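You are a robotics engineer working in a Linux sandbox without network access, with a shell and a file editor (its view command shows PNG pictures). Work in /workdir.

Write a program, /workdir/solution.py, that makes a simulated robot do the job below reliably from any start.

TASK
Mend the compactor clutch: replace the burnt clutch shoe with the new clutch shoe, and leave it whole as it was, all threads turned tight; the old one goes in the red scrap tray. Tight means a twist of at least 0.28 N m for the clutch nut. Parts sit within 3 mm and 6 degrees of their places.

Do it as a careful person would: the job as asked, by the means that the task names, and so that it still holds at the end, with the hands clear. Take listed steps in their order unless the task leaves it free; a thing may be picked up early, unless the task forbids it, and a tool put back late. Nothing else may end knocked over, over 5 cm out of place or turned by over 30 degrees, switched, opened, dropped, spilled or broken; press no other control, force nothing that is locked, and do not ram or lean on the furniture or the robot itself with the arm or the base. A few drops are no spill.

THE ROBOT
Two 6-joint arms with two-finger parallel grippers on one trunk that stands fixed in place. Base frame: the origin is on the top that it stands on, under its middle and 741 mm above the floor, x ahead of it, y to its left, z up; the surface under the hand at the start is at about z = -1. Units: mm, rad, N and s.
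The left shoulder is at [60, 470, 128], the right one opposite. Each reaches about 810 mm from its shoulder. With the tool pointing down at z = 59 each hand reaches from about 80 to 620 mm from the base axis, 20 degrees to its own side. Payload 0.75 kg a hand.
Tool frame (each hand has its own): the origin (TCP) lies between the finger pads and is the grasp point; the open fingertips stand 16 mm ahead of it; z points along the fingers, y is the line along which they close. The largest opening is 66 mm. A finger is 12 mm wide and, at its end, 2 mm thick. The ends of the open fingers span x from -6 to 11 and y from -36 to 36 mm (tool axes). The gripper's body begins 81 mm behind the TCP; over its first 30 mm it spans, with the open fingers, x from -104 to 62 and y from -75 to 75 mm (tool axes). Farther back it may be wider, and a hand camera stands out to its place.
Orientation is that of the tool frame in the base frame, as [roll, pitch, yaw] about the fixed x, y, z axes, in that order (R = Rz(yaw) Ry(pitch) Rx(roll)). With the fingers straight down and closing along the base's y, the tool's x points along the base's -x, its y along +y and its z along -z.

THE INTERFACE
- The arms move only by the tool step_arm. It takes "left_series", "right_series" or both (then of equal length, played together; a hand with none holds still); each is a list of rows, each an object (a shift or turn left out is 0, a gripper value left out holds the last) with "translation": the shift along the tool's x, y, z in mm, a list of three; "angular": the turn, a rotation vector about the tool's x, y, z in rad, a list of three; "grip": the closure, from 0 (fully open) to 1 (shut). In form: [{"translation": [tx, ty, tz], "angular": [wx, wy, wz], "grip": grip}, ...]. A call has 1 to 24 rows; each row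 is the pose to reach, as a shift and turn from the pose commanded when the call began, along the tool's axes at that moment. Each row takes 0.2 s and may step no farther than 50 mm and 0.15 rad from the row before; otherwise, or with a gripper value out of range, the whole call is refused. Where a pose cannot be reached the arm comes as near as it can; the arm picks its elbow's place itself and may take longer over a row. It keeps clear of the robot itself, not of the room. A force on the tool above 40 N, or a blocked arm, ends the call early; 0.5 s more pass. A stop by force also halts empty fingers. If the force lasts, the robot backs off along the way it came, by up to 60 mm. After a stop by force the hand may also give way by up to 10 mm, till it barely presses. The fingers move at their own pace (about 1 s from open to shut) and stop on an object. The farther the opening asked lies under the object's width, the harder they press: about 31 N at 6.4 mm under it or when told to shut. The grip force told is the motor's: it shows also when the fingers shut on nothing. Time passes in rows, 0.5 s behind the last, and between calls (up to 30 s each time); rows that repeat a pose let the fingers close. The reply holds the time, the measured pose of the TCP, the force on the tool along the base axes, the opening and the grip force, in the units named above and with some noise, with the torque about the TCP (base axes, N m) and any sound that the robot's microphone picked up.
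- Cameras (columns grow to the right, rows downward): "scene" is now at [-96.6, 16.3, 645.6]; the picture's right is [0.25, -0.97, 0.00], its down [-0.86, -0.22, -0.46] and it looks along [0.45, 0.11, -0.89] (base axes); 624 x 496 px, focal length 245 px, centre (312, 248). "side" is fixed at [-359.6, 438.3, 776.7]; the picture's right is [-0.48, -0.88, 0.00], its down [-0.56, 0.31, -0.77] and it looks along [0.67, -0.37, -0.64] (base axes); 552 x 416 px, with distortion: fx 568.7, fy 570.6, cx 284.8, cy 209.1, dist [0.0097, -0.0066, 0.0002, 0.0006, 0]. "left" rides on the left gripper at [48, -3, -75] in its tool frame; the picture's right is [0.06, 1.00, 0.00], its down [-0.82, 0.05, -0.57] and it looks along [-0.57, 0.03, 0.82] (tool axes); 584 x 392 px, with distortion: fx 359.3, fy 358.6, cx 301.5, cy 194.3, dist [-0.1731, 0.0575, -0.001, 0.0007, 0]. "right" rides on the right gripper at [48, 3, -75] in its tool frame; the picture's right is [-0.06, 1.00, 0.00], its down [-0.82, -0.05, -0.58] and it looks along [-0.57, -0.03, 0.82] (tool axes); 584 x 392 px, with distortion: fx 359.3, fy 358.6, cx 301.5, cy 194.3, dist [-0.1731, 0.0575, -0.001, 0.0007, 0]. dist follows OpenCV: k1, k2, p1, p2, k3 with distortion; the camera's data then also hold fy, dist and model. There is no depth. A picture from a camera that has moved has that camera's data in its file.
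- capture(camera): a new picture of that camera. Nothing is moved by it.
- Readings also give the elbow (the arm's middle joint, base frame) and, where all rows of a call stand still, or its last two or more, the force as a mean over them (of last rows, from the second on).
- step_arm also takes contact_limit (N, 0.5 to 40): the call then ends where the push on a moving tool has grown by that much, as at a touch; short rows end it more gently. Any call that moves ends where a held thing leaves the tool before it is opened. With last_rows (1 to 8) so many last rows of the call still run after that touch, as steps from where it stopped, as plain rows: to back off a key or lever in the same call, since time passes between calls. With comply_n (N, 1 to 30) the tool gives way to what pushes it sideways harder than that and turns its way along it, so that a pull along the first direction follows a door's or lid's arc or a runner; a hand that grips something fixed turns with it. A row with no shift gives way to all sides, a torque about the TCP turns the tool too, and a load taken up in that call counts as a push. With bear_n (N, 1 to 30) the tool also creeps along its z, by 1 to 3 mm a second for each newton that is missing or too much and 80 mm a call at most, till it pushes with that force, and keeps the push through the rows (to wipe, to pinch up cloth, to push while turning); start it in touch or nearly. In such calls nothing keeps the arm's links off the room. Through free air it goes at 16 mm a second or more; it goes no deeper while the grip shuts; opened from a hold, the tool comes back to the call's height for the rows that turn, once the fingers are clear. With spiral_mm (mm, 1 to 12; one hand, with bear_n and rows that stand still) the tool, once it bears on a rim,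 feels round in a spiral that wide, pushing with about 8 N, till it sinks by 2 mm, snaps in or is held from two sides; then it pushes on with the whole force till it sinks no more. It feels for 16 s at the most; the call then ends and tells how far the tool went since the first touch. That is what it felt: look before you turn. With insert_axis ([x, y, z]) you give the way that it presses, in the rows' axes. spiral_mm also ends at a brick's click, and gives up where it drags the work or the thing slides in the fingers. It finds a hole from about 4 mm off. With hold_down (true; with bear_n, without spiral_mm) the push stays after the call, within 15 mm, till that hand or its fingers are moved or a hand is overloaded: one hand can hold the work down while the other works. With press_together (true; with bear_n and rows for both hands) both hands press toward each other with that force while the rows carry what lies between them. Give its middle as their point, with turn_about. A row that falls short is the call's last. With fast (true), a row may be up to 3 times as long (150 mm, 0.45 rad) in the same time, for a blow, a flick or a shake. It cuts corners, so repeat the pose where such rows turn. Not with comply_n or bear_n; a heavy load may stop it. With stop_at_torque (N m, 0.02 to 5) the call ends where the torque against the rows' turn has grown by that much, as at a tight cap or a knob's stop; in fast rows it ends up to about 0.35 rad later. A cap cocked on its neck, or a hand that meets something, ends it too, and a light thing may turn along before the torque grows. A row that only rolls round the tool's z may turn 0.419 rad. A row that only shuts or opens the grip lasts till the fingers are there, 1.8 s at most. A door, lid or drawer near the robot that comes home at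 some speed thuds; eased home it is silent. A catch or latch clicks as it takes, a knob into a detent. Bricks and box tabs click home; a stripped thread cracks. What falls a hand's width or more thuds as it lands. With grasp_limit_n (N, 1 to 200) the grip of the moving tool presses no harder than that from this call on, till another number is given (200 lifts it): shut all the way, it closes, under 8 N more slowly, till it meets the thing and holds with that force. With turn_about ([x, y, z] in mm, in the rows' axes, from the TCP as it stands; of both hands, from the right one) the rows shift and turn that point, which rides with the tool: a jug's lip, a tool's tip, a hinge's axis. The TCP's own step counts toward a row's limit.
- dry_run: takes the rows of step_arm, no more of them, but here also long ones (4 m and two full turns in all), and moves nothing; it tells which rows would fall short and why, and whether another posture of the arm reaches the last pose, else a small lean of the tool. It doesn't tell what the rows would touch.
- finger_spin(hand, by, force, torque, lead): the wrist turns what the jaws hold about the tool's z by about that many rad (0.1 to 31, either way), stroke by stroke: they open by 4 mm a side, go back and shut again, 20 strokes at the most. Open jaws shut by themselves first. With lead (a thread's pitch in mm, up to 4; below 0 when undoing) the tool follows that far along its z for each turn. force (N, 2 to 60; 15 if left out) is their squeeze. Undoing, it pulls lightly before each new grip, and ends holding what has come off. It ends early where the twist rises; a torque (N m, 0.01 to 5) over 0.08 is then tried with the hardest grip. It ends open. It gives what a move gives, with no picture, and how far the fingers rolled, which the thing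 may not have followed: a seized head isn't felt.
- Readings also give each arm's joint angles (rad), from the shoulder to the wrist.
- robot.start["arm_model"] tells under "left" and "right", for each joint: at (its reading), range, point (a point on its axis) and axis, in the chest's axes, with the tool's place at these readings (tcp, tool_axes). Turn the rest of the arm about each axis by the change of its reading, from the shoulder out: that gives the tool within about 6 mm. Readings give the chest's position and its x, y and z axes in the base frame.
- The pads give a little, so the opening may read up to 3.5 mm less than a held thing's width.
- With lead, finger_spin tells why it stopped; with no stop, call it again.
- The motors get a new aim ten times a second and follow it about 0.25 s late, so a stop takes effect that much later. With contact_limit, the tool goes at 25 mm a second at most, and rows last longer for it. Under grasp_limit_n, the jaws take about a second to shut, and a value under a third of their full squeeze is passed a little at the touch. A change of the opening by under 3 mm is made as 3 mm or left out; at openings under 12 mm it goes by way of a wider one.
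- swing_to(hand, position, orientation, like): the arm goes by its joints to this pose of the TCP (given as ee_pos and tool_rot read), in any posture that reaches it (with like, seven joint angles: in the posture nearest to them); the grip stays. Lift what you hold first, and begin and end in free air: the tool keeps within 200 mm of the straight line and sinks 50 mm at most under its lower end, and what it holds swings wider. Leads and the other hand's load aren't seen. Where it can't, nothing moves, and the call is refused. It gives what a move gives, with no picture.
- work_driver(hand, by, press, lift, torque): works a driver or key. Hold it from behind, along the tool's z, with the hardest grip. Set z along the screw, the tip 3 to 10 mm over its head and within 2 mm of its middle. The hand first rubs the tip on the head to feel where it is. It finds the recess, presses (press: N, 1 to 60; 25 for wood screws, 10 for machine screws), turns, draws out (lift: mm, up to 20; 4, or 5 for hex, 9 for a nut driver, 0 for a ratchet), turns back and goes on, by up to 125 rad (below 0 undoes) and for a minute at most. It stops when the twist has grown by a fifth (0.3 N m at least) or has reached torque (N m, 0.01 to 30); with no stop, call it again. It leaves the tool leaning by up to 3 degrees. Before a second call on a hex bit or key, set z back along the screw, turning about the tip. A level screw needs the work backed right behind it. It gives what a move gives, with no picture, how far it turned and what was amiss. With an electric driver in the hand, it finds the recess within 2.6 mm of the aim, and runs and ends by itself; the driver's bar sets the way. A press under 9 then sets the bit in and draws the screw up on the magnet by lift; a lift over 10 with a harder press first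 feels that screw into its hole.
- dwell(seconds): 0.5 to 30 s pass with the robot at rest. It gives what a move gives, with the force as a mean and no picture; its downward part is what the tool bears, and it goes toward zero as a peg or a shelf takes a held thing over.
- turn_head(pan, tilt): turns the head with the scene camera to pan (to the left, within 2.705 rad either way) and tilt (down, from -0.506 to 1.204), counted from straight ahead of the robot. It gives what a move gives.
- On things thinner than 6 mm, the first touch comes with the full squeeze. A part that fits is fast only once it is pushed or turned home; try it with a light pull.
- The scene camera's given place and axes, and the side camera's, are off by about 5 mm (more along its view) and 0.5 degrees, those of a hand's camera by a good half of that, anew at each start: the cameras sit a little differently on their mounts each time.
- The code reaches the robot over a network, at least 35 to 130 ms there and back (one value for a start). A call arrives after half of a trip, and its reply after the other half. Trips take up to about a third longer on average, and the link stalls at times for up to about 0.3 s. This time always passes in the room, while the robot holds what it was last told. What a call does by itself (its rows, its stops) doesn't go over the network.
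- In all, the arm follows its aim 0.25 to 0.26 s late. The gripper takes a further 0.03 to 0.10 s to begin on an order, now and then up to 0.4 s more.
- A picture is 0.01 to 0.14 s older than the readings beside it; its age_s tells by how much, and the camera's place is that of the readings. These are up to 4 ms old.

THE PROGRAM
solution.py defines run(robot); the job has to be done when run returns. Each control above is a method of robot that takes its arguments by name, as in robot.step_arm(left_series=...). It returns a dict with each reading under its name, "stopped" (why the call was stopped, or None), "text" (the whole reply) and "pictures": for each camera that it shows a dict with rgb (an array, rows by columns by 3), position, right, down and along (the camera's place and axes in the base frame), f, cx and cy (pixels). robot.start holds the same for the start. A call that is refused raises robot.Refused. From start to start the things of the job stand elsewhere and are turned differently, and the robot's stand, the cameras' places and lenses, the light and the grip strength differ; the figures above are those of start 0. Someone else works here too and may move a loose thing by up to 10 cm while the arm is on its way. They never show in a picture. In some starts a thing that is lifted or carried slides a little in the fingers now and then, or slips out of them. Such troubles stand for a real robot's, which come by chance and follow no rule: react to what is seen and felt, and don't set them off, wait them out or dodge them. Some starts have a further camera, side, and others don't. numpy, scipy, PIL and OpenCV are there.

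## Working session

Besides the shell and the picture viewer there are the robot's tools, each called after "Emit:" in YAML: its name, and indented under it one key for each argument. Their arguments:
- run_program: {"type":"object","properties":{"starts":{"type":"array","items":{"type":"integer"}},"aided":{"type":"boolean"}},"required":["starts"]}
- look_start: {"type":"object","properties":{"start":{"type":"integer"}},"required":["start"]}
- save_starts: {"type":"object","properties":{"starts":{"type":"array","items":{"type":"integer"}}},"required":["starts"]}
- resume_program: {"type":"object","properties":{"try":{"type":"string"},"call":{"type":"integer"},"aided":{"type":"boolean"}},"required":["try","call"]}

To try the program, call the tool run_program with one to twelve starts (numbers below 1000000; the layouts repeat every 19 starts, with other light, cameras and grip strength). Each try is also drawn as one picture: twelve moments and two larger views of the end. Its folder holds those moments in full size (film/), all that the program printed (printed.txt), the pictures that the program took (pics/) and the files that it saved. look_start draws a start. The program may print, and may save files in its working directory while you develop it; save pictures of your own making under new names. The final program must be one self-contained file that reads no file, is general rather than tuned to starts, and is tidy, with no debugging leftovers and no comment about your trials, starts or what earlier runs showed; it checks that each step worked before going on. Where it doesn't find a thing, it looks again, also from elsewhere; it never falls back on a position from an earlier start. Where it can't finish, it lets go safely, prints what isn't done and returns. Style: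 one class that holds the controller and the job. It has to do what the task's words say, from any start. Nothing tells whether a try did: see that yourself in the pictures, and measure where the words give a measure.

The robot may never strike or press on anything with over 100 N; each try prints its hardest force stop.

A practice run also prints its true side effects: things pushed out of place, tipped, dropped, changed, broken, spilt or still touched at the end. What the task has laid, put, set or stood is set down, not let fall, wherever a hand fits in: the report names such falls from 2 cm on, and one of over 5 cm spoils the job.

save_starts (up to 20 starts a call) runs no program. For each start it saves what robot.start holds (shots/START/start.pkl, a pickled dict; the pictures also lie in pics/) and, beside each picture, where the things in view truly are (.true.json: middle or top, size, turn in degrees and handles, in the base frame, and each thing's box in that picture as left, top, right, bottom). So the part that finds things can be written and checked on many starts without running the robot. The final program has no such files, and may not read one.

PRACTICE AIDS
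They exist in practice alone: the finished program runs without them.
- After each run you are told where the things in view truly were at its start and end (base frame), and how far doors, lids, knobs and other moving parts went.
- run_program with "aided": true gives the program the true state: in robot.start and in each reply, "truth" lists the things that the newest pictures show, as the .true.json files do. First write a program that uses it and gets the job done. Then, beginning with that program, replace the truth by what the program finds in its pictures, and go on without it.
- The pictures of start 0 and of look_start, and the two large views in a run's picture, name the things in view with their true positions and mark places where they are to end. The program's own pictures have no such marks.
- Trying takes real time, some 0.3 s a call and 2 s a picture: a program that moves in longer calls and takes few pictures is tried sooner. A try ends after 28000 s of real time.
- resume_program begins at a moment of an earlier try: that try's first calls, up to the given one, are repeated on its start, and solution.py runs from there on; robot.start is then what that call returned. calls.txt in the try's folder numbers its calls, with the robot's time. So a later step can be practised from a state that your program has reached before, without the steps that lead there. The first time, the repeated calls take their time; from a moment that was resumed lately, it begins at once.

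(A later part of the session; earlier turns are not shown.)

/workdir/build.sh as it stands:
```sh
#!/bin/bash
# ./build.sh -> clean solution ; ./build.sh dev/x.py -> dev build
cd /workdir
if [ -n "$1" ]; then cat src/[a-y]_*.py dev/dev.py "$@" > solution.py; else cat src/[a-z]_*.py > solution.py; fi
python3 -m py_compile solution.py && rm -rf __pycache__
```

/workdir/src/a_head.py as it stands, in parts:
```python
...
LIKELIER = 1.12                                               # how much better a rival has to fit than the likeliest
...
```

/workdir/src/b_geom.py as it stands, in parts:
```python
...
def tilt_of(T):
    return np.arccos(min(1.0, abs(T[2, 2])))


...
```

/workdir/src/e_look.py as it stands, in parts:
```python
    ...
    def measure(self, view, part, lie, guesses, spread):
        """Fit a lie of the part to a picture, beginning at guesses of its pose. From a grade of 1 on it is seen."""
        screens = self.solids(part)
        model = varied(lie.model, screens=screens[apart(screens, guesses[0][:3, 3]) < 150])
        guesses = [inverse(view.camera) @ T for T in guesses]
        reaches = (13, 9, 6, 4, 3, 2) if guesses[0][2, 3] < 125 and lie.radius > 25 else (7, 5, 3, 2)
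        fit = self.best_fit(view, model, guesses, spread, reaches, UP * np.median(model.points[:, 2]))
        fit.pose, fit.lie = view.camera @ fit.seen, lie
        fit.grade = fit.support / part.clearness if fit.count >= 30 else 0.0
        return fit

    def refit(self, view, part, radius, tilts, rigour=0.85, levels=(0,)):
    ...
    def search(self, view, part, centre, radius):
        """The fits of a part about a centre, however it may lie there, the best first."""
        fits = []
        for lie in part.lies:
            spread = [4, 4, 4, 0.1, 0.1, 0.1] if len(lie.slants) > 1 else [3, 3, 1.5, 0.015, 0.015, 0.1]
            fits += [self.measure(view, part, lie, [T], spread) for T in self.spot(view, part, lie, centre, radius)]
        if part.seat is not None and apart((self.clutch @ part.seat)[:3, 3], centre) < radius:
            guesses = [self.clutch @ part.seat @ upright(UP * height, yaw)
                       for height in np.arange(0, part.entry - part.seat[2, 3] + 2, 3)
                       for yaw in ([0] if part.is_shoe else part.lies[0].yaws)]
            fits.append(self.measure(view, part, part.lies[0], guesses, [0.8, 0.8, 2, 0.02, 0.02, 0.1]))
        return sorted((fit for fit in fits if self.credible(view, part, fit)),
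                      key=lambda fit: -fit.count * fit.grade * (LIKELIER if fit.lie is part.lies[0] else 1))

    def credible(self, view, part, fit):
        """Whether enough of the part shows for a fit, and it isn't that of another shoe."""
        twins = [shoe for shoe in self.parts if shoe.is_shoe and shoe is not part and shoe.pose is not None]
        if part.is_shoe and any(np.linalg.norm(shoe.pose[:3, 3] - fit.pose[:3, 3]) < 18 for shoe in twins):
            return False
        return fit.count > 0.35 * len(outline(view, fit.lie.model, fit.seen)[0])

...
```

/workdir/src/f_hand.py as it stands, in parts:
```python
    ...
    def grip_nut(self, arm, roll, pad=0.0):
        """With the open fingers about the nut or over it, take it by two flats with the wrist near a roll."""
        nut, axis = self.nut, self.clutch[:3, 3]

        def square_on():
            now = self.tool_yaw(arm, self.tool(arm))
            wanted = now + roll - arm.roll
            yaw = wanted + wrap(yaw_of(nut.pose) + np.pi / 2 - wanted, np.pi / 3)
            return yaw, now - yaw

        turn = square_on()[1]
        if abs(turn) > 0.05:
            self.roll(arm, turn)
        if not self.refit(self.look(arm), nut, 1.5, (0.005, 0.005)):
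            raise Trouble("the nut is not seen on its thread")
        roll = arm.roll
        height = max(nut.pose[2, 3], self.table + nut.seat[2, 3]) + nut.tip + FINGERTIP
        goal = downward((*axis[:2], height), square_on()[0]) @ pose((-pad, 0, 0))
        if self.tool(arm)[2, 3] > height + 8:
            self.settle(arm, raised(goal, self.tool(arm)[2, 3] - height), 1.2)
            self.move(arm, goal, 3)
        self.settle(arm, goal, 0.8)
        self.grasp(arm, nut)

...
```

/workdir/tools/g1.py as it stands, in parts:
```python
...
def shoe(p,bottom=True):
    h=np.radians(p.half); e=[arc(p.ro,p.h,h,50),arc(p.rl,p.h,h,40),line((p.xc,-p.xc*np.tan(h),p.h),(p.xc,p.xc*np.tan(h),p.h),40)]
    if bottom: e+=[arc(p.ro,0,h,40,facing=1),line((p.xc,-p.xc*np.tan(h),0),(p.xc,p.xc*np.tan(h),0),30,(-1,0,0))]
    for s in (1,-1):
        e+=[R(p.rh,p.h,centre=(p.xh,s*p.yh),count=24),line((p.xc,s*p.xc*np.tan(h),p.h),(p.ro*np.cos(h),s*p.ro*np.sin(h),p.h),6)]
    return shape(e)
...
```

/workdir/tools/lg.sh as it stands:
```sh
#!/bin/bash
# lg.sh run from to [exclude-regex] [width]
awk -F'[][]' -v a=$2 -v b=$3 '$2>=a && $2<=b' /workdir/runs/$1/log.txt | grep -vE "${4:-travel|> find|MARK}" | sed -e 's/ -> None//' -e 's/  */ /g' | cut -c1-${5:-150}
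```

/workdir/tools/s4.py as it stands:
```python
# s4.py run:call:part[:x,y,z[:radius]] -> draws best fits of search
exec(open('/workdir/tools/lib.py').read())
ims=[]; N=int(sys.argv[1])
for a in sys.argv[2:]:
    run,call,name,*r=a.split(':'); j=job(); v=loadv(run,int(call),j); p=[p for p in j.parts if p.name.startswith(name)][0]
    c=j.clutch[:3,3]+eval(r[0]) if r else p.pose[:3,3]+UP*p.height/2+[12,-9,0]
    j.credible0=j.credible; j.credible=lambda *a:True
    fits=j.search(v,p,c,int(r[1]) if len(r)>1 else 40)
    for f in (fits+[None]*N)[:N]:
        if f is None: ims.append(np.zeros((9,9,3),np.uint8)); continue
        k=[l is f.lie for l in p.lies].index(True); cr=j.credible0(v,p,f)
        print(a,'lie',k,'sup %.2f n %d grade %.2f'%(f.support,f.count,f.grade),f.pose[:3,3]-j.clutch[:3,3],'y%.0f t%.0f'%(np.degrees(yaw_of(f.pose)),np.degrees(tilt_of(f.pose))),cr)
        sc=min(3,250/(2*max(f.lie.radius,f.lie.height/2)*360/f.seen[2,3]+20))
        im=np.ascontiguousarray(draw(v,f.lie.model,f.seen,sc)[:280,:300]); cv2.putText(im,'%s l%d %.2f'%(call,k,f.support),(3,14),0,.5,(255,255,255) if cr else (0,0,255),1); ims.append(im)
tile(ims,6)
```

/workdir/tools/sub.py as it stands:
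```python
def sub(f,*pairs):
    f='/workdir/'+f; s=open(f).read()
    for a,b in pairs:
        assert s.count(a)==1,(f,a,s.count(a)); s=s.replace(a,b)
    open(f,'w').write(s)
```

```bash
cd /workdir && python3 tools/s4.py 3 028_start4:258:burnt 028_start9:247:burnt 028_start7:309:new 028_start7:33:nut
```

```text
028_start4:258:burnt lie 0 sup 0.73 n 139 grade 1.08 [-37.31   8.99  46.33] y167 t1 True
028_start4:258:burnt lie 3 sup 0.76 n 146 grade 1.12 [-38.9    4.25  50.3 ] y166 t6 True
028_start4:258:burnt lie 0 sup 0.72 n 136 grade 1.05 [-37.33   8.87  46.46] y167 t1 True
028_start9:247:burnt lie 3 sup 0.84 n 166 grade 1.24 [-39.41  -4.13  51.32] y179 t3 True
028_start9:247:burnt lie 0 sup 0.75 n 147 grade 1.11 [-38.71  -1.85  48.52] y-180 t1 True
028_start9:247:burnt lie 0 sup 0.73 n 143 grade 1.08 [-37.82  -0.3   46.67] y-180 t1 True
028_start7:309:new lie 0 sup 0.76 n 145 grade 1.12 [ -85.75 -149.56    0.51] y-109 t2 True
028_start7:309:new lie 3 sup 0.76 n 143 grade 1.12 [ -86.77 -148.04    1.37] y-111 t3 True
028_start7:309:new lie 0 sup 0.68 n 128 grade 1.00 [ -81.52 -153.77   -1.46] y-108 t1 True
028_start7:33:nut lie 0 sup 0.89 n 78 grade 1.48 [ -0.29   0.46 120.85] y101 t1 True
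028_start7:33:nut lie 0 sup 0.84 n 73 grade 1.40 [  0.4   -1.56 119.09] y44 t1 True
028_start7:33:nut lie 0 sup 0.40 n 36 grade 0.67 [ -4.24  12.97 116.46] y15 t0 True
```

View /workdir/view/a.png

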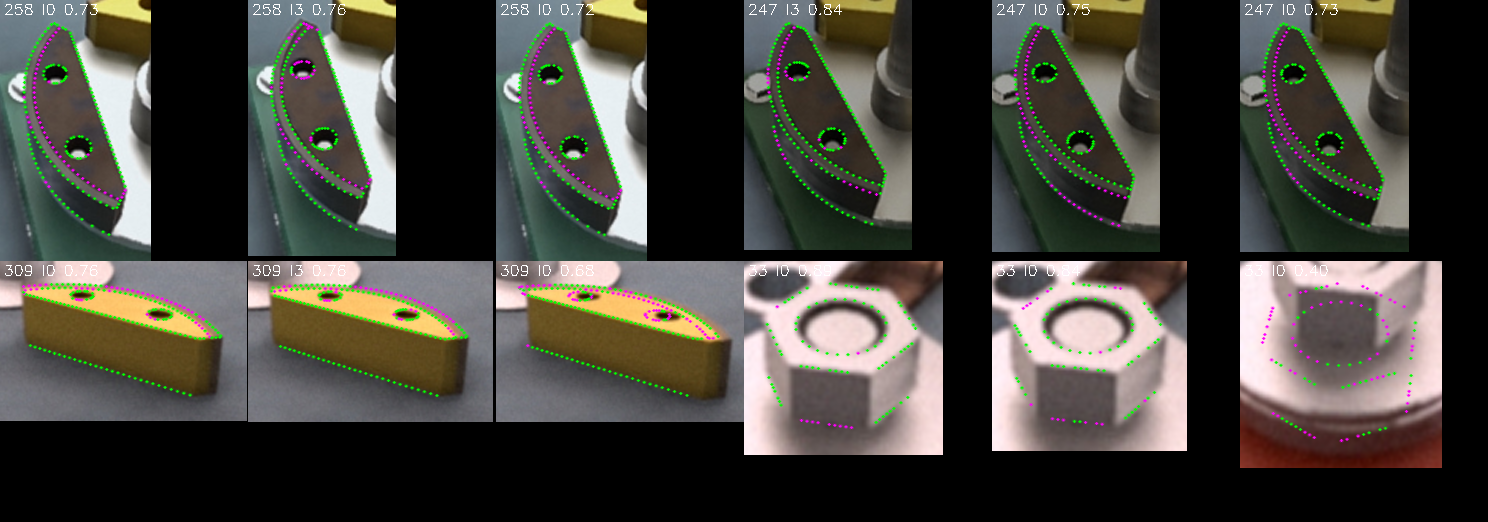

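```bash
cd /workdir && python3 - <<'E'
exec(open('tools/sub.py').read())
sub('src/e_look.py',
('''            fits.append(self.measure(view, part, part.lies[0], guesses, [0.8, 0.8, 2, 0.02, 0.02, 0.1]))
        return sorted((fit for fit in fits if self.credible(view, part, fit)),
                      key=lambda fit: -fit.count * fit.grade * (LIKELIER if fit.lie is part.lies[0] else 1))
''','''            fits.append(self.measure(view, part, part.lies[0], guesses, [0.8, 0.8, 2, 0.02, 0.02, 0.1]))
            fits[-1].merit *= LIKELIER
        fits = [fit for fit in fits if self.credible(view, part, fit)]
        return sorted(fits, key=lambda fit: (fit.grade < 1, -fit.merit))
'''),
('''        fit.grade = fit.support / part.clearness if fit.count >= 30 else 0.0
''','''        fit.grade = fit.support / part.clearness if fit.count >= 30 else 0.0
        fit.merit = fit.count * fit.grade * (LIKELIER if lie is part.lies[0] else 1)
'''),
('''        """Whether enough of the part shows for a fit, and it isn't that of another shoe."""
''','''        """Whether enough of the part shows for a fit, it doesn't float, and it isn't that of another shoe."""
        if len(fit.lie.slants) > 1 and tilt_of(fit.pose) < 0.11:
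            return False
'''))
sub('src/f_hand.py',('''        roll = arm.roll
        height = max(''','''        roll = arm.roll
        height = max('''))
E
python3 tools/s3.py '028_*'
```

```text
burnt shoe 21 good [1.05 1.08 1.11 1.21] bad [1.17 1.06 1.05 0.78] t 3.4
cover 32 good [1.2  1.21 1.22 1.28] bad [0.8  0.78 0.77 0.67] t 0.8
drum 33 good [1.29 1.31 1.32 1.37] bad [0.54 0.   0.   0.  ] t 1.0
new shoe 22 good [0.   0.   0.   1.43] bad [1.18 1.1  1.06 0.81] t 3.4
nut 34 good [0.   0.   0.   1.49] bad [1.61 1.6  1.58 0.93] t 2.5
sheave 31 good [1.27 1.27 1.3  1.36] bad [0.56 0.53 0.51 0.  ] t 1.1
washer 30 good [1.24 1.25 1.27 1.37] bad [1.   0.98 0.95 0.81] t 1.5
('028_start1', 384, 'new shoe') 0.00 bad 0.54 lie0 d65 oldsup 0.73 False
('028_start1', 420, 'new shoe') 0.00 bad 0.85 lie0 d14 oldsup 0.78 False
('028_start14', 599, 'nut') 0.00 bad 1.61 lie0 d8 oldsup 0.55 False
('028_start2', 591, 'nut') 0.00 bad 1.55 lie0 d9 oldsup 0.52 False
('028_start3', 562, 'nut') 0.00 bad 1.58 lie0 d8 oldsup 0.58 False
('028_start4', 558, 'nut') 0.00 bad 1.58 lie0 d10 oldsup 0.57 False
('028_start5', 589, 'nut') 0.00 bad 1.53 lie0 d9 oldsup 0.57 False
('028_start5', 599, 'nut') 0.00 bad 1.60 lie0 d8 oldsup 0.56 False
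('028_start7', 33, 'nut') 1.42 bad 0.81 lie1 d11 oldsup 0.58 False
('028_start7', 309, 'new shoe') 0.00 bad 0.99 lie0 d6 oldsup 0.74 False
```

```bash
cd /workdir && python3 - <<'E'
exec(open('tools/sub.py').read())
sub('src/f_hand.py',('''        def square_on():
''','''        def square_on(roll):
'''),('turn = square_on()[1]','turn = square_on(roll)[1]'),('''        roll = arm.roll
        height = max(''','''        height = max('''),('square_on()[0])','square_on(arm.roll)[0])'))
E
./build.sh dev/juggle.py
```

```text
(no output)
```

Emit:
run_program:
  starts: [8,10,11,12,13,15]
  aided: true

```text
start 8: the program ran to its end; ended at 1337 s after 581 calls; force stops 0; side effects: none; picture: runs/030_start8/film.png
truly, at the start (base frame, mm): clutch shoe middle [52.0, -192.0, 5.0], turned 58.0 degrees; clutch drum middle [274.0, -63.0, 74.0], turned -104.0 degrees; belt sheave middle [274.0, -63.0, 92.0], turned -104.0 degrees; cup washer middle [274.0, -63.0, 108.0], turned -104.0 degrees; clutch nut middle [274.0, -63.0, 117.0], turned -104.0 degrees; red scrap tray top [426.0, 207.0, -1.0], turned -100.0 degrees; leaflet middle [527.0, -230.0, 128.0], turned -107.0 degrees; spanner middle [320.0, -307.0, 14.0], turned -104.0 degrees; scrap tray middle [426.0, 207.0, 13.0], turned -100.0 degrees
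truly, at the end (base frame, mm): clutch shoe middle [52.0, -192.0, 5.0], turned 58.0 degrees; clutch drum middle [274.0, -63.0, 74.0], turned -104.0 degrees; belt sheave middle [263.0, -139.0, 24.0], turned -109.0 degrees; cup washer middle [135.0, -172.0, -1.0], turned 41.0 degrees; clutch nut middle [70.0, -240.0, 0.0], turned 108.0 degrees; red scrap tray top [426.0, 207.0, -1.0], turned -100.0 degrees; spanner middle [320.0, -307.0, 14.0], turned -104.0 degrees; scrap tray middle [426.0, 207.0, 13.0], turned -100.0 degrees
Stopped, as the sheave is not on the table: the right arm stopped: it fell short. Not done: take off the sheave; take off the drum; take off the cover; put the burnt shoe in the scrap tray; fit the new shoe; fit the cover; fit the drum; fit the sheave; fit the washer; screw the nut on and tighten it.
The hand is not clear, as the right arm stopped: it fell short.

start 10: the program ran to its end; ended at 1345 s after 669 calls; force stops 0; side effects: none; picture: runs/030_start10/film.png
truly, at the start (base frame, mm): clutch shoe middle [197.0, -382.0, 9.0], turned 133.0 degrees; clutch drum middle [270.0, -142.0, 78.0], turned -103.0 degrees; belt sheave middle [270.0, -142.0, 96.0], turned -103.0 degrees; cup washer middle [270.0, -142.0, 112.0], turned -103.0 degrees; clutch nut middle [270.0, -142.0, 121.0], turned -103.0 degrees; red scrap tray top [414.0, 133.0, 3.0], turned -99.0 degrees; spanner middle [323.0, -385.0, 18.0], turned -102.0 degrees; leaflet middle [576.0, -155.0, 131.0], turned -105.0 degrees
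truly, at the end (base frame, mm): 
Stopped, as the drum is not on the table: the right arm cannot reach [   2. -604.  175.]. Not done: take off the drum; take off the cover; put the burnt shoe in the scrap tray; fit the new shoe; fit the cover; fit the drum; fit the sheave; fit the washer; screw the nut on and tighten it.

start 11: the program ran to its end; ended at 994 s after 535 calls; force stops 0; side effects: none; picture: runs/030_start11/film.png
truly, at the start (base frame, mm): clutch shoe middle [354.0, -232.0, 0.0], turned 166.0 degrees; clutch drum middle [310.0, -66.0, 69.0], turned -89.0 degrees; belt sheave middle [310.0, -66.0, 87.0], turned -89.0 degrees; cup washer middle [310.0, -66.0, 103.0], turned -89.0 degrees; clutch nut middle [310.0, -66.0, 115.0], turned -139.0 degrees; red scrap tray top [382.0, 236.0, -6.0], turned -85.0 degrees; spanner middle [420.0, -288.0, 9.0], turned -88.0 degrees; scrap tray middle [382.0, 236.0, 8.0], turned -85.0 degrees; leaflet middle [606.0, 15.0, 123.0], turned -88.0 degrees
truly, at the end (base frame, mm): clutch shoe middle [271.0, -66.0, 46.0], turned -179.0 degrees; clutch shoe middle [330.0, -99.0, 46.0], turned -59.0 degrees; clutch shoe middle [328.0, -32.0, 46.0], turned 61.0 degrees; shoe cover middle [301.0, -271.0, 3.0], turned 114.0 degrees; clutch drum middle [73.0, -132.0, 20.0], turned -62.0 degrees; belt sheave middle [177.0, -167.0, 1.0], turned -89.0 degrees; cup washer middle [296.0, -300.0, -6.0], turned -94.0 degrees; clutch nut middle [257.0, -176.0, -5.0], turned -84.0 degrees; burnt clutch shoe middle [382.0, 236.0, 4.0], turned -80.0 degrees; red scrap tray top [384.0, 239.0, -6.0], turned -85.0 degrees; spanner middle [420.0, -288.0, 9.0], turned -88.0 degrees; scrap tray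 middle [384.0, 239.0, 8.0], turned -85.0 degrees
Stopped, as the cover was not found. Not done: fit the cover; fit the drum; fit the sheave; fit the washer; screw the nut on and tighten it.

start 12: the program ran to its end; ended at 1670 s after 794 calls; force stops 0; side effects: none; picture: runs/030_start12/film.png
truly, at the start (base frame, mm): clutch shoe middle [134.0, -227.0, 4.0], turned 48.0 degrees; clutch drum middle [267.0, -47.0, 73.0], turned -105.0 degrees; belt sheave middle [267.0, -47.0, 91.0], turned -105.0 degrees; cup washer middle [267.0, -47.0, 107.0], turned -105.0 degrees; clutch nut middle [267.0, -47.0, 116.0], turned -105.0 degrees; red scrap tray top [420.0, 222.0, -2.0], turned -101.0 degrees; leaflet middle [488.0, -207.0, 127.0], turned -100.0 degrees; spanner middle [311.0, -292.0, 13.0], turned -104.0 degrees; scrap tray middle [420.0, 222.0, 11.0], turned -101.0 degrees
truly, at the end (base frame, mm): clutch shoe middle [134.0, -227.0, 4.0], turned 48.0 degrees; clutch shoe middle [277.0, -84.0, 50.0], turned -75.0 degrees; clutch shoe middle [294.0, -20.0, 50.0], turned 45.0 degrees; shoe cover middle [267.0, -47.0, 69.0], turned -103.0 degrees; clutch drum middle [78.0, -70.0, 24.0], turned -37.0 degrees; belt sheave middle [230.0, -184.0, 5.0], turned -84.0 degrees; cup washer middle [182.0, -173.0, -2.0], turned -178.0 degrees; clutch nut middle [146.0, -141.0, -1.0], turned -179.0 degrees; burnt clutch shoe middle [229.0, -38.0, 50.0], turned 165.0 degrees; red scrap tray top [420.0, 222.0, -2.0], turned -101.0 degrees; spanner middle [311.0, -292.0, 13.0], turned -104.0 degrees; leaflet middle [488.0, -207.0, 127.0], turned -100.0 degrees; scrap tray middle [420.0, 222.0, 11.0], turned -101.0 degrees
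Stopped, as the drum is not on the table: the right arm cannot reach [-132.  -82.  503.]. Not done: take off the drum; take off the cover; put the burnt shoe in the scrap tray; fit the new shoe; fit the cover; fit the drum; fit the sheave; fit the washer; screw the nut on and tighten it.

start 13: the program ran to its end; ended at 473 s after 246 calls; force stops 0; side effects: none; picture: runs/030_start13/film.png
truly, at the start (base frame, mm): clutch shoe middle [98.0, -293.0, 3.0], turned -113.0 degrees; clutch drum middle [309.0, -154.0, 72.0], turned -92.0 degrees; belt sheave middle [309.0, -154.0, 90.0], turned -92.0 degrees; cup washer middle [309.0, -154.0, 106.0], turned -92.0 degrees; clutch nut middle [309.0, -154.0, 115.0], turned -92.0 degrees; red scrap tray top [398.0, 144.0, -3.0], turned -88.0 degrees; spanner middle [408.0, -382.0, 12.0], turned -91.0 degrees; leaflet middle [598.0, -102.0, 126.0], turned -89.0 degrees; scrap tray middle [398.0, 144.0, 11.0], turned -88.0 degrees
truly, at the end (base frame, mm): 
Stopped, as the washer is not on the table: the right arm stopped: it fell short. Not done: take off the washer; take off the sheave; take off the drum; take off the cover; put the burnt shoe in the scrap tray; fit the new shoe; fit the cover; fit the drum; fit the sheave; fit the washer; screw the nut on and tighten it.

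start 15: the program ran to its end; ended at 1339 s after 706 calls; force stops 0; side effects: none; picture: runs/030_start15/film.png
truly, at the start (base frame, mm): clutch shoe middle [342.0, 54.0, 9.0], turned 109.0 degrees; clutch drum middle [337.0, -71.0, 78.0], turned -76.0 degrees; belt sheave middle [337.0, -71.0, 96.0], turned -76.0 degrees; cup washer middle [337.0, -71.0, 112.0], turned -76.0 degrees; clutch nut middle [337.0, -71.0, 124.0], turned -112.0 degrees; red scrap tray top [342.0, 240.0, 3.0], turned -72.0 degrees; scrap tray middle [342.0, 240.0, 17.0], turned -72.0 degrees; spanner middle [494.0, -263.0, 18.0], turned -76.0 degrees; leaflet middle [630.0, -18.0, 132.0], turned -68.0 degrees
truly, at the end (base frame, mm): clutch shoe middle [300.0, -80.0, 55.0], turned -166.0 degrees; clutch shoe middle [348.0, -34.0, 55.0], turned 74.0 degrees; shoe cover middle [337.0, -70.0, 74.0], turned 88.0 degrees; clutch drum middle [370.0, -141.0, 60.0], turned -97.0 degrees; belt sheave middle [228.0, -176.0, 10.0], turned 88.0 degrees; cup washer middle [117.0, -123.0, 3.0], turned -68.0 degrees; clutch nut middle [187.0, -117.0, 4.0], turned -58.0 degrees; burnt clutch shoe middle [354.0, 244.0, 13.0], turned 109.0 degrees; red scrap tray top [342.0, 240.0, 3.0], turned -72.0 degrees; scrap tray middle [342.0, 240.0, 17.0], turned -72.0 degrees; spanner middle [494.0, -263.0, 18.0], turned -76.0 degrees
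Stopped, as the drum was not found. Not done: fit the drum; fit the sheave; fit the washer; screw the nut on and tighten it.
```

```bash
cd /workdir && for s in 8 13; do echo "== $s"; grep -E "TROUBLE|!!|DROP|FOUND|MARK" runs/030_start$s/log.txt | grep -v "torque grew\|on purpose" | sed -e 's/  */ /g' | cut -c1-210 | head -36; done
```

```text
== 8
[31] MARK nut on the table t=70
[115] DROP nut | r [-32.8 -88.7 92.1] t1.4 F[ 0.4 -0.2 1.2] Tz0.02 gap18.1/33.2 part[-32.9 -89.3 73.8]
[125] FOUND nut calls 6 true [ -41. -103. 5.] t0 err 1.0 my t0
[125] MARK washer on the table t=241
[143] DROP washer | r [-70.2 -68. 122.6] t3.9 F[ 2. 2.8 -0.2] Tz0.06 gap39.3/32.3 part[-72. -69.2 105.9]
[144] !! step_arm heard: thud
[153] FOUND washer calls 6 true [-73. -75. 4.] t0 err 0.6 my t1
[180] MARK sheave on the table t=337
[201] DROP sheave | r [ -9.4 -81.5 135. ] t7.9 F[ 1.9 2.4 -3.1] Tz-0.02 gap57.5/32.9 part[-10.4 -79.8 106.1]
[297] TROUBLE in travel the right arm cannot reach [ -95. -249. 157.] | r [-127.8 -524.9 185.5] t1.0 F[ 0.5 1. -1.4] Tz-0.02 gap65.9/0.0
[297] FOUND sheave calls 92 true [-11. -76. 29.] t47 err 88.2 my t8
[389] TROUBLE in travel the right arm cannot reach [ -95. -249. 157.] | r [-128.8 -523.2 184.7] t1.1 F[ 0.6 0.7 -0.9] Tz-0.03 gap65.9/0.0
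[389] FOUND sheave calls 92 true [-11. -76. 29.] t47 err 88.2 my t8
[482] TROUBLE in travel the right arm cannot reach [ -95. -249. 157.] | r [-128.3 -524.9 185.3] t0.8 F[ 0.5 0.6 -1.1] Tz-0.04 gap65.9/0.1
[482] FOUND sheave calls 93 true [-11. -76. 29.] t47 err 88.2 my t8
[576] !! step_arm right hand out of reach, approached as far as the arm can: row 7 (row 7: the arm can't take that pose from this posture; short by 5.0 mm and 0.017 rad)
[576] TROUBLE in travel the right arm stopped: it fell short | r [-212.2 -414.3 282.6] t0.8 F[ 0.8 -0.5 0.3] Tz-0.03 gap65.9/0.1
[576] FOUND sheave calls 94 true [-11. -76. 29.] t47 err 88.2 my t8
[577] !! step_arm right hand out of reach, approached as far as the arm can: row 1 (row 1: the arm can't take that pose from this posture; short by 13.0 mm and 0.017 rad)
[577] TROUBLE in travel the right arm stopped: it fell short | r [-210.3 -411.8 282.7] t1.2 F[-0.4 -0.1 1.4] Tz0.01 gap65.9/0.0
[577] FOUND sheave calls 1 true [-11. -76. 29.] t47 err 88.2 my t8
[578] !! step_arm right hand out of reach, approached as far as the arm can: row 1 (row 1: the arm can't take that pose from this posture; short by 17.0 mm and 0.017 rad)
[578] TROUBLE in travel the right arm stopped: it fell short | r [-209.8 -410.5 281.4] t1.4 F[-0.2 -0.4 1.6] Tz0.05 gap65.9/0.2
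[578] FOUND sheave calls 1 true [-11. -76. 29.] t47 err 88.2 my t8
[579] !! step_arm right hand out of reach, approached as far as the arm can: row 1 (row 1: the arm can't take that pose from this posture; short by 20.0 mm and 0.017 rad)
[579] TROUBLE in travel the right arm stopped: it fell short | r [-209.7 -409.8 281.1] t1.5 F[-0.3 -1.1 1.9] Tz0.02 gap65.9/0.1
[579] FOUND sheave calls 1 true [-11. -76. 29.] t47 err 88.2 my t8
[580] !! step_arm right hand out of reach, approached as far as the arm can: row 1 (row 1: the arm can't take that pose from this posture; short by 20.0 mm and 0.017 rad)
[580] TROUBLE in travel the right arm stopped: it fell short | r [-209.9 -408.9 280.1] t1.5 F[ 0.4 -0.3 1.6] Tz0.02 gap65.9/0.1
[580] FOUND sheave calls 1 true [-11. -76. 29.] t47 err 88.2 my t8
[581] !! step_arm right hand out of reach, approached as far as the arm can: row 1 (row 1: the arm can't take that pose from this posture; short by 22.0 mm and 0.087 rad)
[581] TROUBLE in travel the right arm stopped: it fell short | r [-209.1 -408.3 279.9] t1.7 F[0. 0.5 0.4] Tz0.01 gap65.9/0.0
== 13
[27] MARK nut on the table t=53
[108] DROP nut | r [-131.7 6. 55.5] t6.1 F[-0.3 -2. -0.7] Tz0.01 gap18.0/32.9 part[-132.5 4.6 38.6]
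[118] FOUND nut calls 6 true [-132. 7. 43.] t6 err 42.2 my t0
[118] MARK washer on the table t=217
[138] DROP washer | r [ -6.1 -36.6 166.9] t6.5 F[-0.4 -1.6 -1. ] Tz0.03 gap39.2/32.4 part[ -9.2 -41.1 149.3]
[157] FOUND washer calls 15 true [ 0. 0. 113.] t0 err 169.2 my t179
[239] !! step_arm right hand out of reach, approached as far as the arm can: row 14 (row 14: the arm would meet the robot's body; short by 3.0 mm and 0.105 rad)
[239] TROUBLE in travel the right arm stopped: it fell short | r [ -99.5 -306.3 82.9] t14.1 F[1.3 0. 0.5] Tz-0.01 gap65.9/0.0
[239] FOUND washer calls 57 true [ 0. 0. 113.] t0 err 179.7 my t89
[240] !! step_arm right hand out of reach, approached as far as the arm can: row 1 (row 1: the arm would meet the robot's body; short by 20.0 mm and 0.035 rad)
[240] TROUBLE in travel the right arm stopped: it fell short | r [-100. -305.8 82.7] t14.2 F[0.9 0.6 0.5] Tz-0.01 gap65.9/0.0
[240] FOUND washer calls 1 true [ 0. 0. 113.] t0 err 179.7 my t89
[241] !! step_arm right hand out of reach, approached as far as the arm can: row 1 (row 1: the arm would meet the robot's body; short by 22.0 mm and 0.052 rad)
[241] TROUBLE in travel the right arm stopped: it fell short | r [-100.3 -305.6 82.7] t14.3 F[ 1.3 0.2 -0.9] Tz0.04 gap65.9/0.1
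[241] FOUND washer calls 1 true [ 0. 0. 113.] t0 err 179.7 my t89
[242] !! step_arm right hand out of reach, approached as far as the arm can: row 1 (row 1: the arm would meet the robot's body; short by 23.0 mm and 0.052 rad)
[242] TROUBLE in travel the right arm stopped: it fell short | r [-100.3 -305.6 82.7] t14.3 F[ 0.9 -0.7 -0.1] Tz0.05 gap65.9/0.1
[242] FOUND washer calls 1 true [ 0. 0. 113.] t0 err 179.7 my t89
[243] !! step_arm right hand out of reach, approached as far as the arm can: row 1 (row 1: the arm would meet the robot's body; short by 23.0 mm and 0.052 rad)
[243] TROUBLE in travel the right arm stopped: it fell short | r [-100.4 -305.6 82.7] t14.3 F[ 0.8 -0.5 -0.2] Tz0.02 gap65.9/0.0
[243] FOUND washer calls 1 true [ 0. 0. 113.] t0 err 179.7 my t89
[244] !! step_arm right hand out of reach, approached as far as the arm can: row 1 (row 1: the arm would meet the robot's body; short by 22.0 mm and 0.052 rad)
[244] TROUBLE in travel the right arm stopped: it fell short | r [-100.4 -305.6 82.7] t14.3 F[ 1.4 -0.4 -0.4] Tz0.03 gap65.9/0.1
[244] FOUND washer calls 1 true [ 0. 0. 113.] t0 err 179.7 my t89
[245] !! step_arm right hand out of reach, approached as far as the arm can: row 1 (row 1: the arm would meet the robot's body; short by 22.0 mm and 0.052 rad)
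[245] TROUBLE in travel the right arm stopped: it fell short | r [-100.4 -305.6 82.7] t14.3 F[ 1.3 -1.4 0. ] Tz0.02 gap65.9/0.0
[245] FOUND washer calls 1 true [ 0. 0. 113.] t0 err 179.7 my t89
```

```bash
cd /workdir && tools/lg.sh 030_start13 138 182 "travel|MARK|settle" 170 | head -50; ls runs/030_start13/film
```

```text
[138] DROP washer | r [ -6.1 -36.6 166.9] t6.5 F[-0.4 -1.6 -1. ] Tz0.03 gap39.2/32.4 part[ -9.2 -41.1 149.3]
[142] let_go 30 | r [ -6.3 -36.6 167. ] t6.6 F[0.5 0.4 0.1] Tz0.0 gap29.9/0.0
[142] > find washer
[148] see washer:0 sup 0.46 n 50 [-42.7 -52.7 10.5] y0.2 t0.1 TRUE [ 0. 0. 109.] y-92.0 t0
[148] see washer:1 sup 0.46 n 29 [ 5.4 -55. 86. ] y119.8 t0.4 TRUE [ 0. 0. 109.] y-92.0 t0
[150] see washer:0 sup 0.66 n 71 [ -32.2 -125.9 -0.1] y-0.4 t0.2 TRUE [ 0. 0. 109.] y-92.0 t0
[150] see washer:1 sup 1.00 n 19 [-58. 48.2 0. ] y8.8 t0.2 TRUE [ 0. 0. 109.] y-92.0 t0
[150] see washer:1 sup 0.95 n 18 [64.6 28.8 0.5] y159.0 t0.2 TRUE [ 0. 0. 109.] y-92.0 t0
[150] see washer:1 sup 0.95 n 20 [-56.7 40.4 0. ] y8.9 t0.3 TRUE [ 0. 0. 109.] y-92.0 t0
[150] see washer:2 sup 0.82 n 107 [ -32.2 -125.9 0. ] y-0.0 t0.3 TRUE [ 0. 0. 109.] y-92.0 t0
[150] see washer:3 sup 0.72 n 66 [ -33.2 -126.4 4.2] y-1.2 t20.0 TRUE [ 0. 0. 109.] y-92.0 t0
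[150] see washer:3 sup 0.45 n 50 [ -30.9 -130.9 5.6] y0.5 t14.9 TRUE [ 0. 0. 109.] y-92.0 t0
[153] see washer:0 sup 0.67 n 77 [ -33.8 -123.2 -1.1] y-0.2 t0.4 TRUE [ 0. 0. 109.] y-92.0 t0
[153] see washer:0 sup 0.46 n 54 [ -29. -131.1 -0.7] y-3.3 t1.1 TRUE [ 0. 0. 109.] y-92.0 t0
[153] see washer:2 sup 0.78 n 104 [ -32.6 -125.3 0.2] y0.0 t0.6 TRUE [ 0. 0. 109.] y-92.0 t0
[153] see washer:3 sup 0.46 n 54 [ -29.7 -132.9 4.6] y0.0 t8.5 TRUE [ 0. 0. 109.] y-92.0 t0
[153] see washer:3 sup 0.49 n 55 [ -25.7 -135.3 3.5] y1.0 t14.9 TRUE [ 0. 0. 109.] y-92.0 t0
[157] see washer:0 sup 0.66 n 77 [ -31.6 -123.7 -0.6] y-0.1 t1.0 TRUE [ 0. 0. 109.] y-92.0 t0
[157] see washer:0 sup 0.54 n 63 [ -33.2 -132.1 -0.9] y6.8 t1.0 TRUE [ 0. 0. 109.] y-92.0 t0
[157] see washer:2 sup 0.69 n 94 [ -31.9 -125.4 -0. ] y-0.3 t0.7 TRUE [ 0. 0. 109.] y-92.0 t0
[157] see washer:3 sup 0.52 n 61 [ -34.6 -133.6 4.7] y0.2 t7.3 TRUE [ 0. 0. 109.] y-92.0 t0
[157] FOUND washer calls 15 true [ 0. 0. 113.] t0 err 169.2 my t179
[157] where washer | r [ -44.1 -182.3 44.3] t17.0 F[0.1 0.1 0.6] Tz0.01 gap65.9/0.0
[158] plan washer on the table -> (right <[ -0. -12.2 15.1] y90 t37.8> on the table <[ 180. -232. -7.7] y-0 t90.0>) | r [ -44.1 -182.3 44.3] t17.0 F[0.1 0.1 0.6] Tz0.01 g
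[158] > take washer <[ -0. -12.2 15.1] y90 t37.8>
[164] see washer:2 sup 0.76 n 85 [ -31.9 -125.9 0.1] y-0.3 t0.8 TRUE [ 0. 0. 109.] y-92.0 t0
[168] grasp washer | r [ -30.6 -139.1 15.7] t38.5 F[-0.7 -2.3 5. ] Tz0.04 gap38.9/33.0
[169] slide to (8.00) -> 6.74 | r [ -29.4 -137.9 22.6] t37.8 F[ 0.7 -0.9 -2.3] Tz-0.01 gap38.9/32.8 part[ -30.7 -124.9 6.8]
[169] > put on the table <[ 180. -232. -7.7] y-0 t90.0>
[174] see washer:2 sup 0.70 n 76 [-129.2 -79.5 36.1] y61.2 t87.4 TRUE [ 0. 0. 109.] y-92.0 t0
[174] held [ 0.94 -0.07 20.55] t39.9 change [0.36 1.38 0.07] [-2.12 -1.13 -0.47] True
[179] slide to (-20) -> 0.06 | r [-142.6 -71.1 33.7] t50.9 F[-2.1 -1.2 12.8] Tz-0.03 gap38.9/33.0 part[-129.5 -79.1 20. ]
[181] let_go 54 | r [-142.4 -70.9 33.8] t50.9 F[-0.1 -0.5 0. ] Tz-0.01 gap54.0/0.1
[182] > find washer
00_0s.png
01_18s.png
02_47s.png
03_73s.png
04_102s.png
05_130s.png
06_162s.png
07_205s.png
08_251s.png
09_312s.png
10_396s.png
11_473s.png
```

View /workdir/runs/030_start13/film.png

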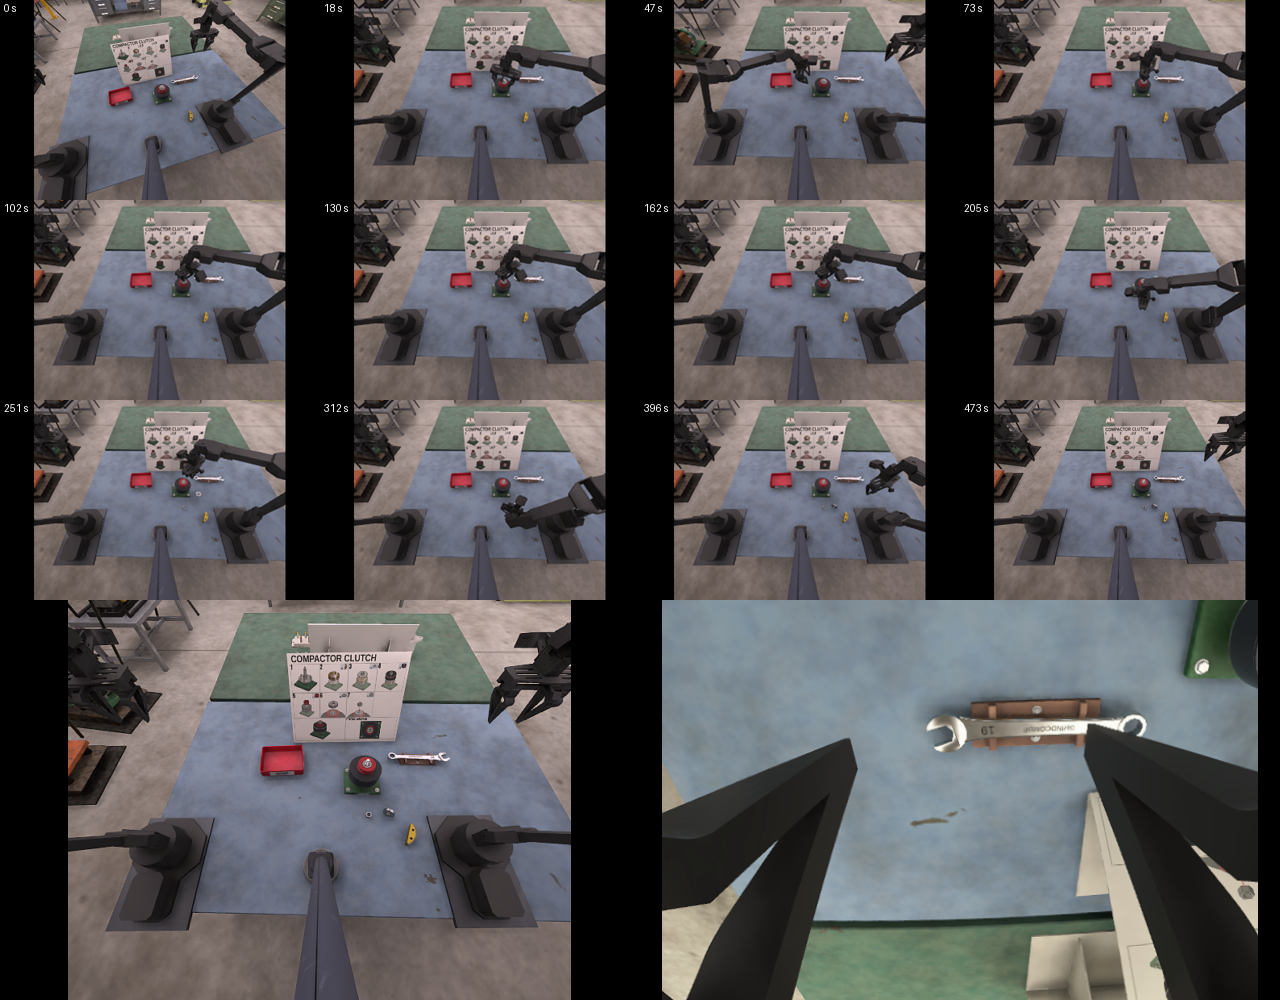

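```bash
cd /workdir && tools/lg.sh 030_start13 183 200 "MARK|settle" 100 | head -30; ls runs/030_start13/p | sed -n '1,200p' | awk '$0>="0183" && $0<"0200"' | tr '\n' ' '; python3 tools/s4.py 3 030_start13:185:washer:-129,-79,20 030_start13:188:washer:-129,-79,20 2>&1 | tail -7
```

```text
[184] travel <[ 156.2 -267.1 52.9] y-116 t0.0> | r [-153.1 -111.8 63.2] t1.1 F[ 0.6 1.7 -0.2] Tz-0.0
[186] see washer:1 sup 0.54 n 27 [-137.1 -79.5 -1.1] y149.6 t0.1 TRUE [ 0. 0. 109.] y-92.0 t0
[186] see washer:1 sup 0.46 n 31 [-130.5 -68.1 -0. ] y147.5 t0.4 TRUE [ 0. 0. 109.] y-92.0 t0
[186] see washer:1 sup 0.56 n 27 [-126.9 -63.5 -0.5] y146.6 t0.1 TRUE [ 0. 0. 109.] y-92.0 t0
[187] travel <[ 185. -271.6 52.9] y-76 t0.0> | r [-126. -118.1 60.1] t0.4 F[-0.8 -0.3 -0.9] Tz-0.02 
[188] see washer:1 sup 0.82 n 92 [-135.2 -76.1 -0.3] y149.2 t0.1 TRUE [ 0. 0. 109.] y-92.0 t0
[189] travel <[ 154.4 -266.3 68.5] y-115 t0.0> | r [-154.8 -114.6 76.8] t0.2 F[1.1 1.2 0.8] Tz0.0 ga
[190] see washer:1 sup 0.53 n 26 [-136.6 -79.2 -1.2] y149.3 t0.2 TRUE [ 0. 0. 109.] y-92.0 t0
[190] see washer:1 sup 0.58 n 28 [-130.7 -69.2 -0.4] y148.7 t0.5 TRUE [ 0. 0. 109.] y-92.0 t0
[190] see washer:1 sup 0.59 n 34 [-126.6 -62.6 -0.2] y149.3 t0.1 TRUE [ 0. 0. 109.] y-92.0 t0
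[191] travel <[ 119.9 -331.7 154.6] y-116 t0.0> | r [-192.2 -177.9 161.6] t0.3 F[-0.5 0.7 -1.3] Tz0.
[192] see washer:3 sup 0.52 n 32 [-211.2 -139.6 4.5] y-0.7 t18.7 TRUE [ 0. 0. 109.] y-92.0 t0
[193] travel <[ 176.6 -250.8 154.6] y-120 t0.0> | r [-132.1 -96.6 161.3] t0.3 F[-1.2 -1.4 -0.8] Tz0.
[194] see washer:0 sup 0.49 n 47 [-11. -2.2 108.9] y-0.1 t0.3 TRUE [ 0. 0. 109.] y-92.0 t0
[194] see washer:1 sup 0.89 n 16 [-5.9 82.9 0.1] y148.2 t0.1 TRUE [ 0. 0. 109.] y-92.0 t0
[194] see washer:1 sup 1.00 n 19 [-11.1 74.7 0.1] y147.8 t0.1 TRUE [ 0. 0. 109.] y-92.0 t0
[194] see washer:1 sup 1.00 n 19 [-19.7 62. 10.9] y147.9 t0.0 TRUE [ 0. 0. 109.] y-92.0 t0
[194] see washer:2 sup 0.46 n 46 [-10.8 -2.1 108.7] y-0.5 t0.3 TRUE [ 0. 0. 109.] y-92.0 t0
[194] see washer:3 sup 0.46 n 51 [ -8.5 -15.5 113.8] y-3.2 t18.4 TRUE [ 0. 0. 109.] y-92.0 t0
[194] see washer:3 sup 0.53 n 48 [-22.9 -11.5 114.4] y0.1 t17.6 TRUE [ 0. 0. 109.] y-92.0 t0
[195] travel <[ 292.6 -338.2 154.6] y-95 t0.0> | r [ -17.6 -184.7 164.1] t0.3 F[-1.4 -0.3 -0.1] Tz-0
[196] see washer:0 sup 0.52 n 46 [ -6.5 -9. 109.1] y-0.2 t0.3 TRUE [ 0. 0. 109.] y-92.0 t0
[196] see washer:1 sup 0.90 n 18 [58.5 21.8 -0. ] y155.1 t0.4 TRUE [ 0. 0. 109.] y-92.0 t0
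[196] see washer:2 sup 0.49 n 49 [ 3.7 -10.7 109.4] y0.6 t0.6 TRUE [ 0. 0. 109.] y-92.0 t0
[196] see washer:3 sup 0.47 n 41 [ 0.6 -27.6 113.5] y0.4 t18.5 TRUE [ 0. 0. 109.] y-92.0 t0
[198] travel <[ 91.5 -290.6 154.6] y140 t0.0> | r [-216.7 -138. 161. ] t0.4 F[ 0.1 -0.3 -0.1] Tz0.03
0186.pkl 0188.pkl 0190.pkl 0192.pkl 0194.pkl 0196.pkl 0199.pkl Traceback (most recent call last):
  File "/workdir/tools/s4.py", line 5, in <module>
    run,call,name,*r=a.split(':'); j=job(); v=loadv(run,int(call),j); p=[p for p in j.parts if p.name.startswith(name)][0]
                                              ~~~~~^^^^^^^^^^^^^^^^^
  File "<string>", line 12, in loadv
IndexError: list index out of range
```

```bash
cd /workdir && python3 tools/s4.py 3 030_start13:186:washer:-129,-79,20 030_start13:188:washer:-129,-79,20 030_start13:190:washer:-129,-79,20  030_start13:192:washer:-129,-79,0:110 2>&1 | cut -c1-110
```

```text
030_start13:186:washer:-129,-79,20 lie 1 sup 0.60 n 37 grade 0.88 [-136.12  -77.92   -1.35] y150 t0 True
030_start13:186:washer:-129,-79,20 lie 1 sup 0.57 n 35 grade 0.84 [-130.85  -68.06   -0.37] y148 t1 True
030_start13:186:washer:-129,-79,20 lie 1 sup 0.49 n 32 grade 0.72 [-125.82  -59.83    0.09] y148 t1 True
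030_start13:188:washer:-129,-79,20 lie 1 sup 0.80 n 90 grade 1.18 [-135.16  -76.08   -0.39] y149 t0 True
030_start13:188:washer:-129,-79,20 lie 3 sup 0.28 n 31 grade 0.41 [-136.02  -69.02    4.48] y-1 t22 False
030_start13:188:washer:-129,-79,20 lie 0 sup 0.24 n 28 grade 0.00 [-136.34  -69.93   -0.67] y-2 t0 False
030_start13:190:washer:-129,-79,20 lie 1 sup 0.58 n 28 grade 0.00 [-135.68  -78.14   -0.93] y149 t0 True
030_start13:190:washer:-129,-79,20 lie 1 sup 0.57 n 28 grade 0.00 [-130.59  -69.34   -0.2 ] y148 t0 True
030_start13:190:washer:-129,-79,20 lie 1 sup 0.53 n 26 grade 0.00 [-139.95  -84.82   -0.48] y149 t0 True
030_start13:192:washer:-129,-79,0:110 lie 2 sup 0.45 n 43 grade 0.66 [-136.56   -9.7     0.13] y4 t0 True
030_start13:192:washer:-129,-79,0:110 lie 3 sup 0.45 n 35 grade 0.66 [-137.89  -18.03    6.  ] y-1 t28 True
030_start13:192:washer:-129,-79,0:110 lie 2 sup 0.34 n 38 grade 0.50 [-140.47  -18.82   10.08] y-4 t0 False
```

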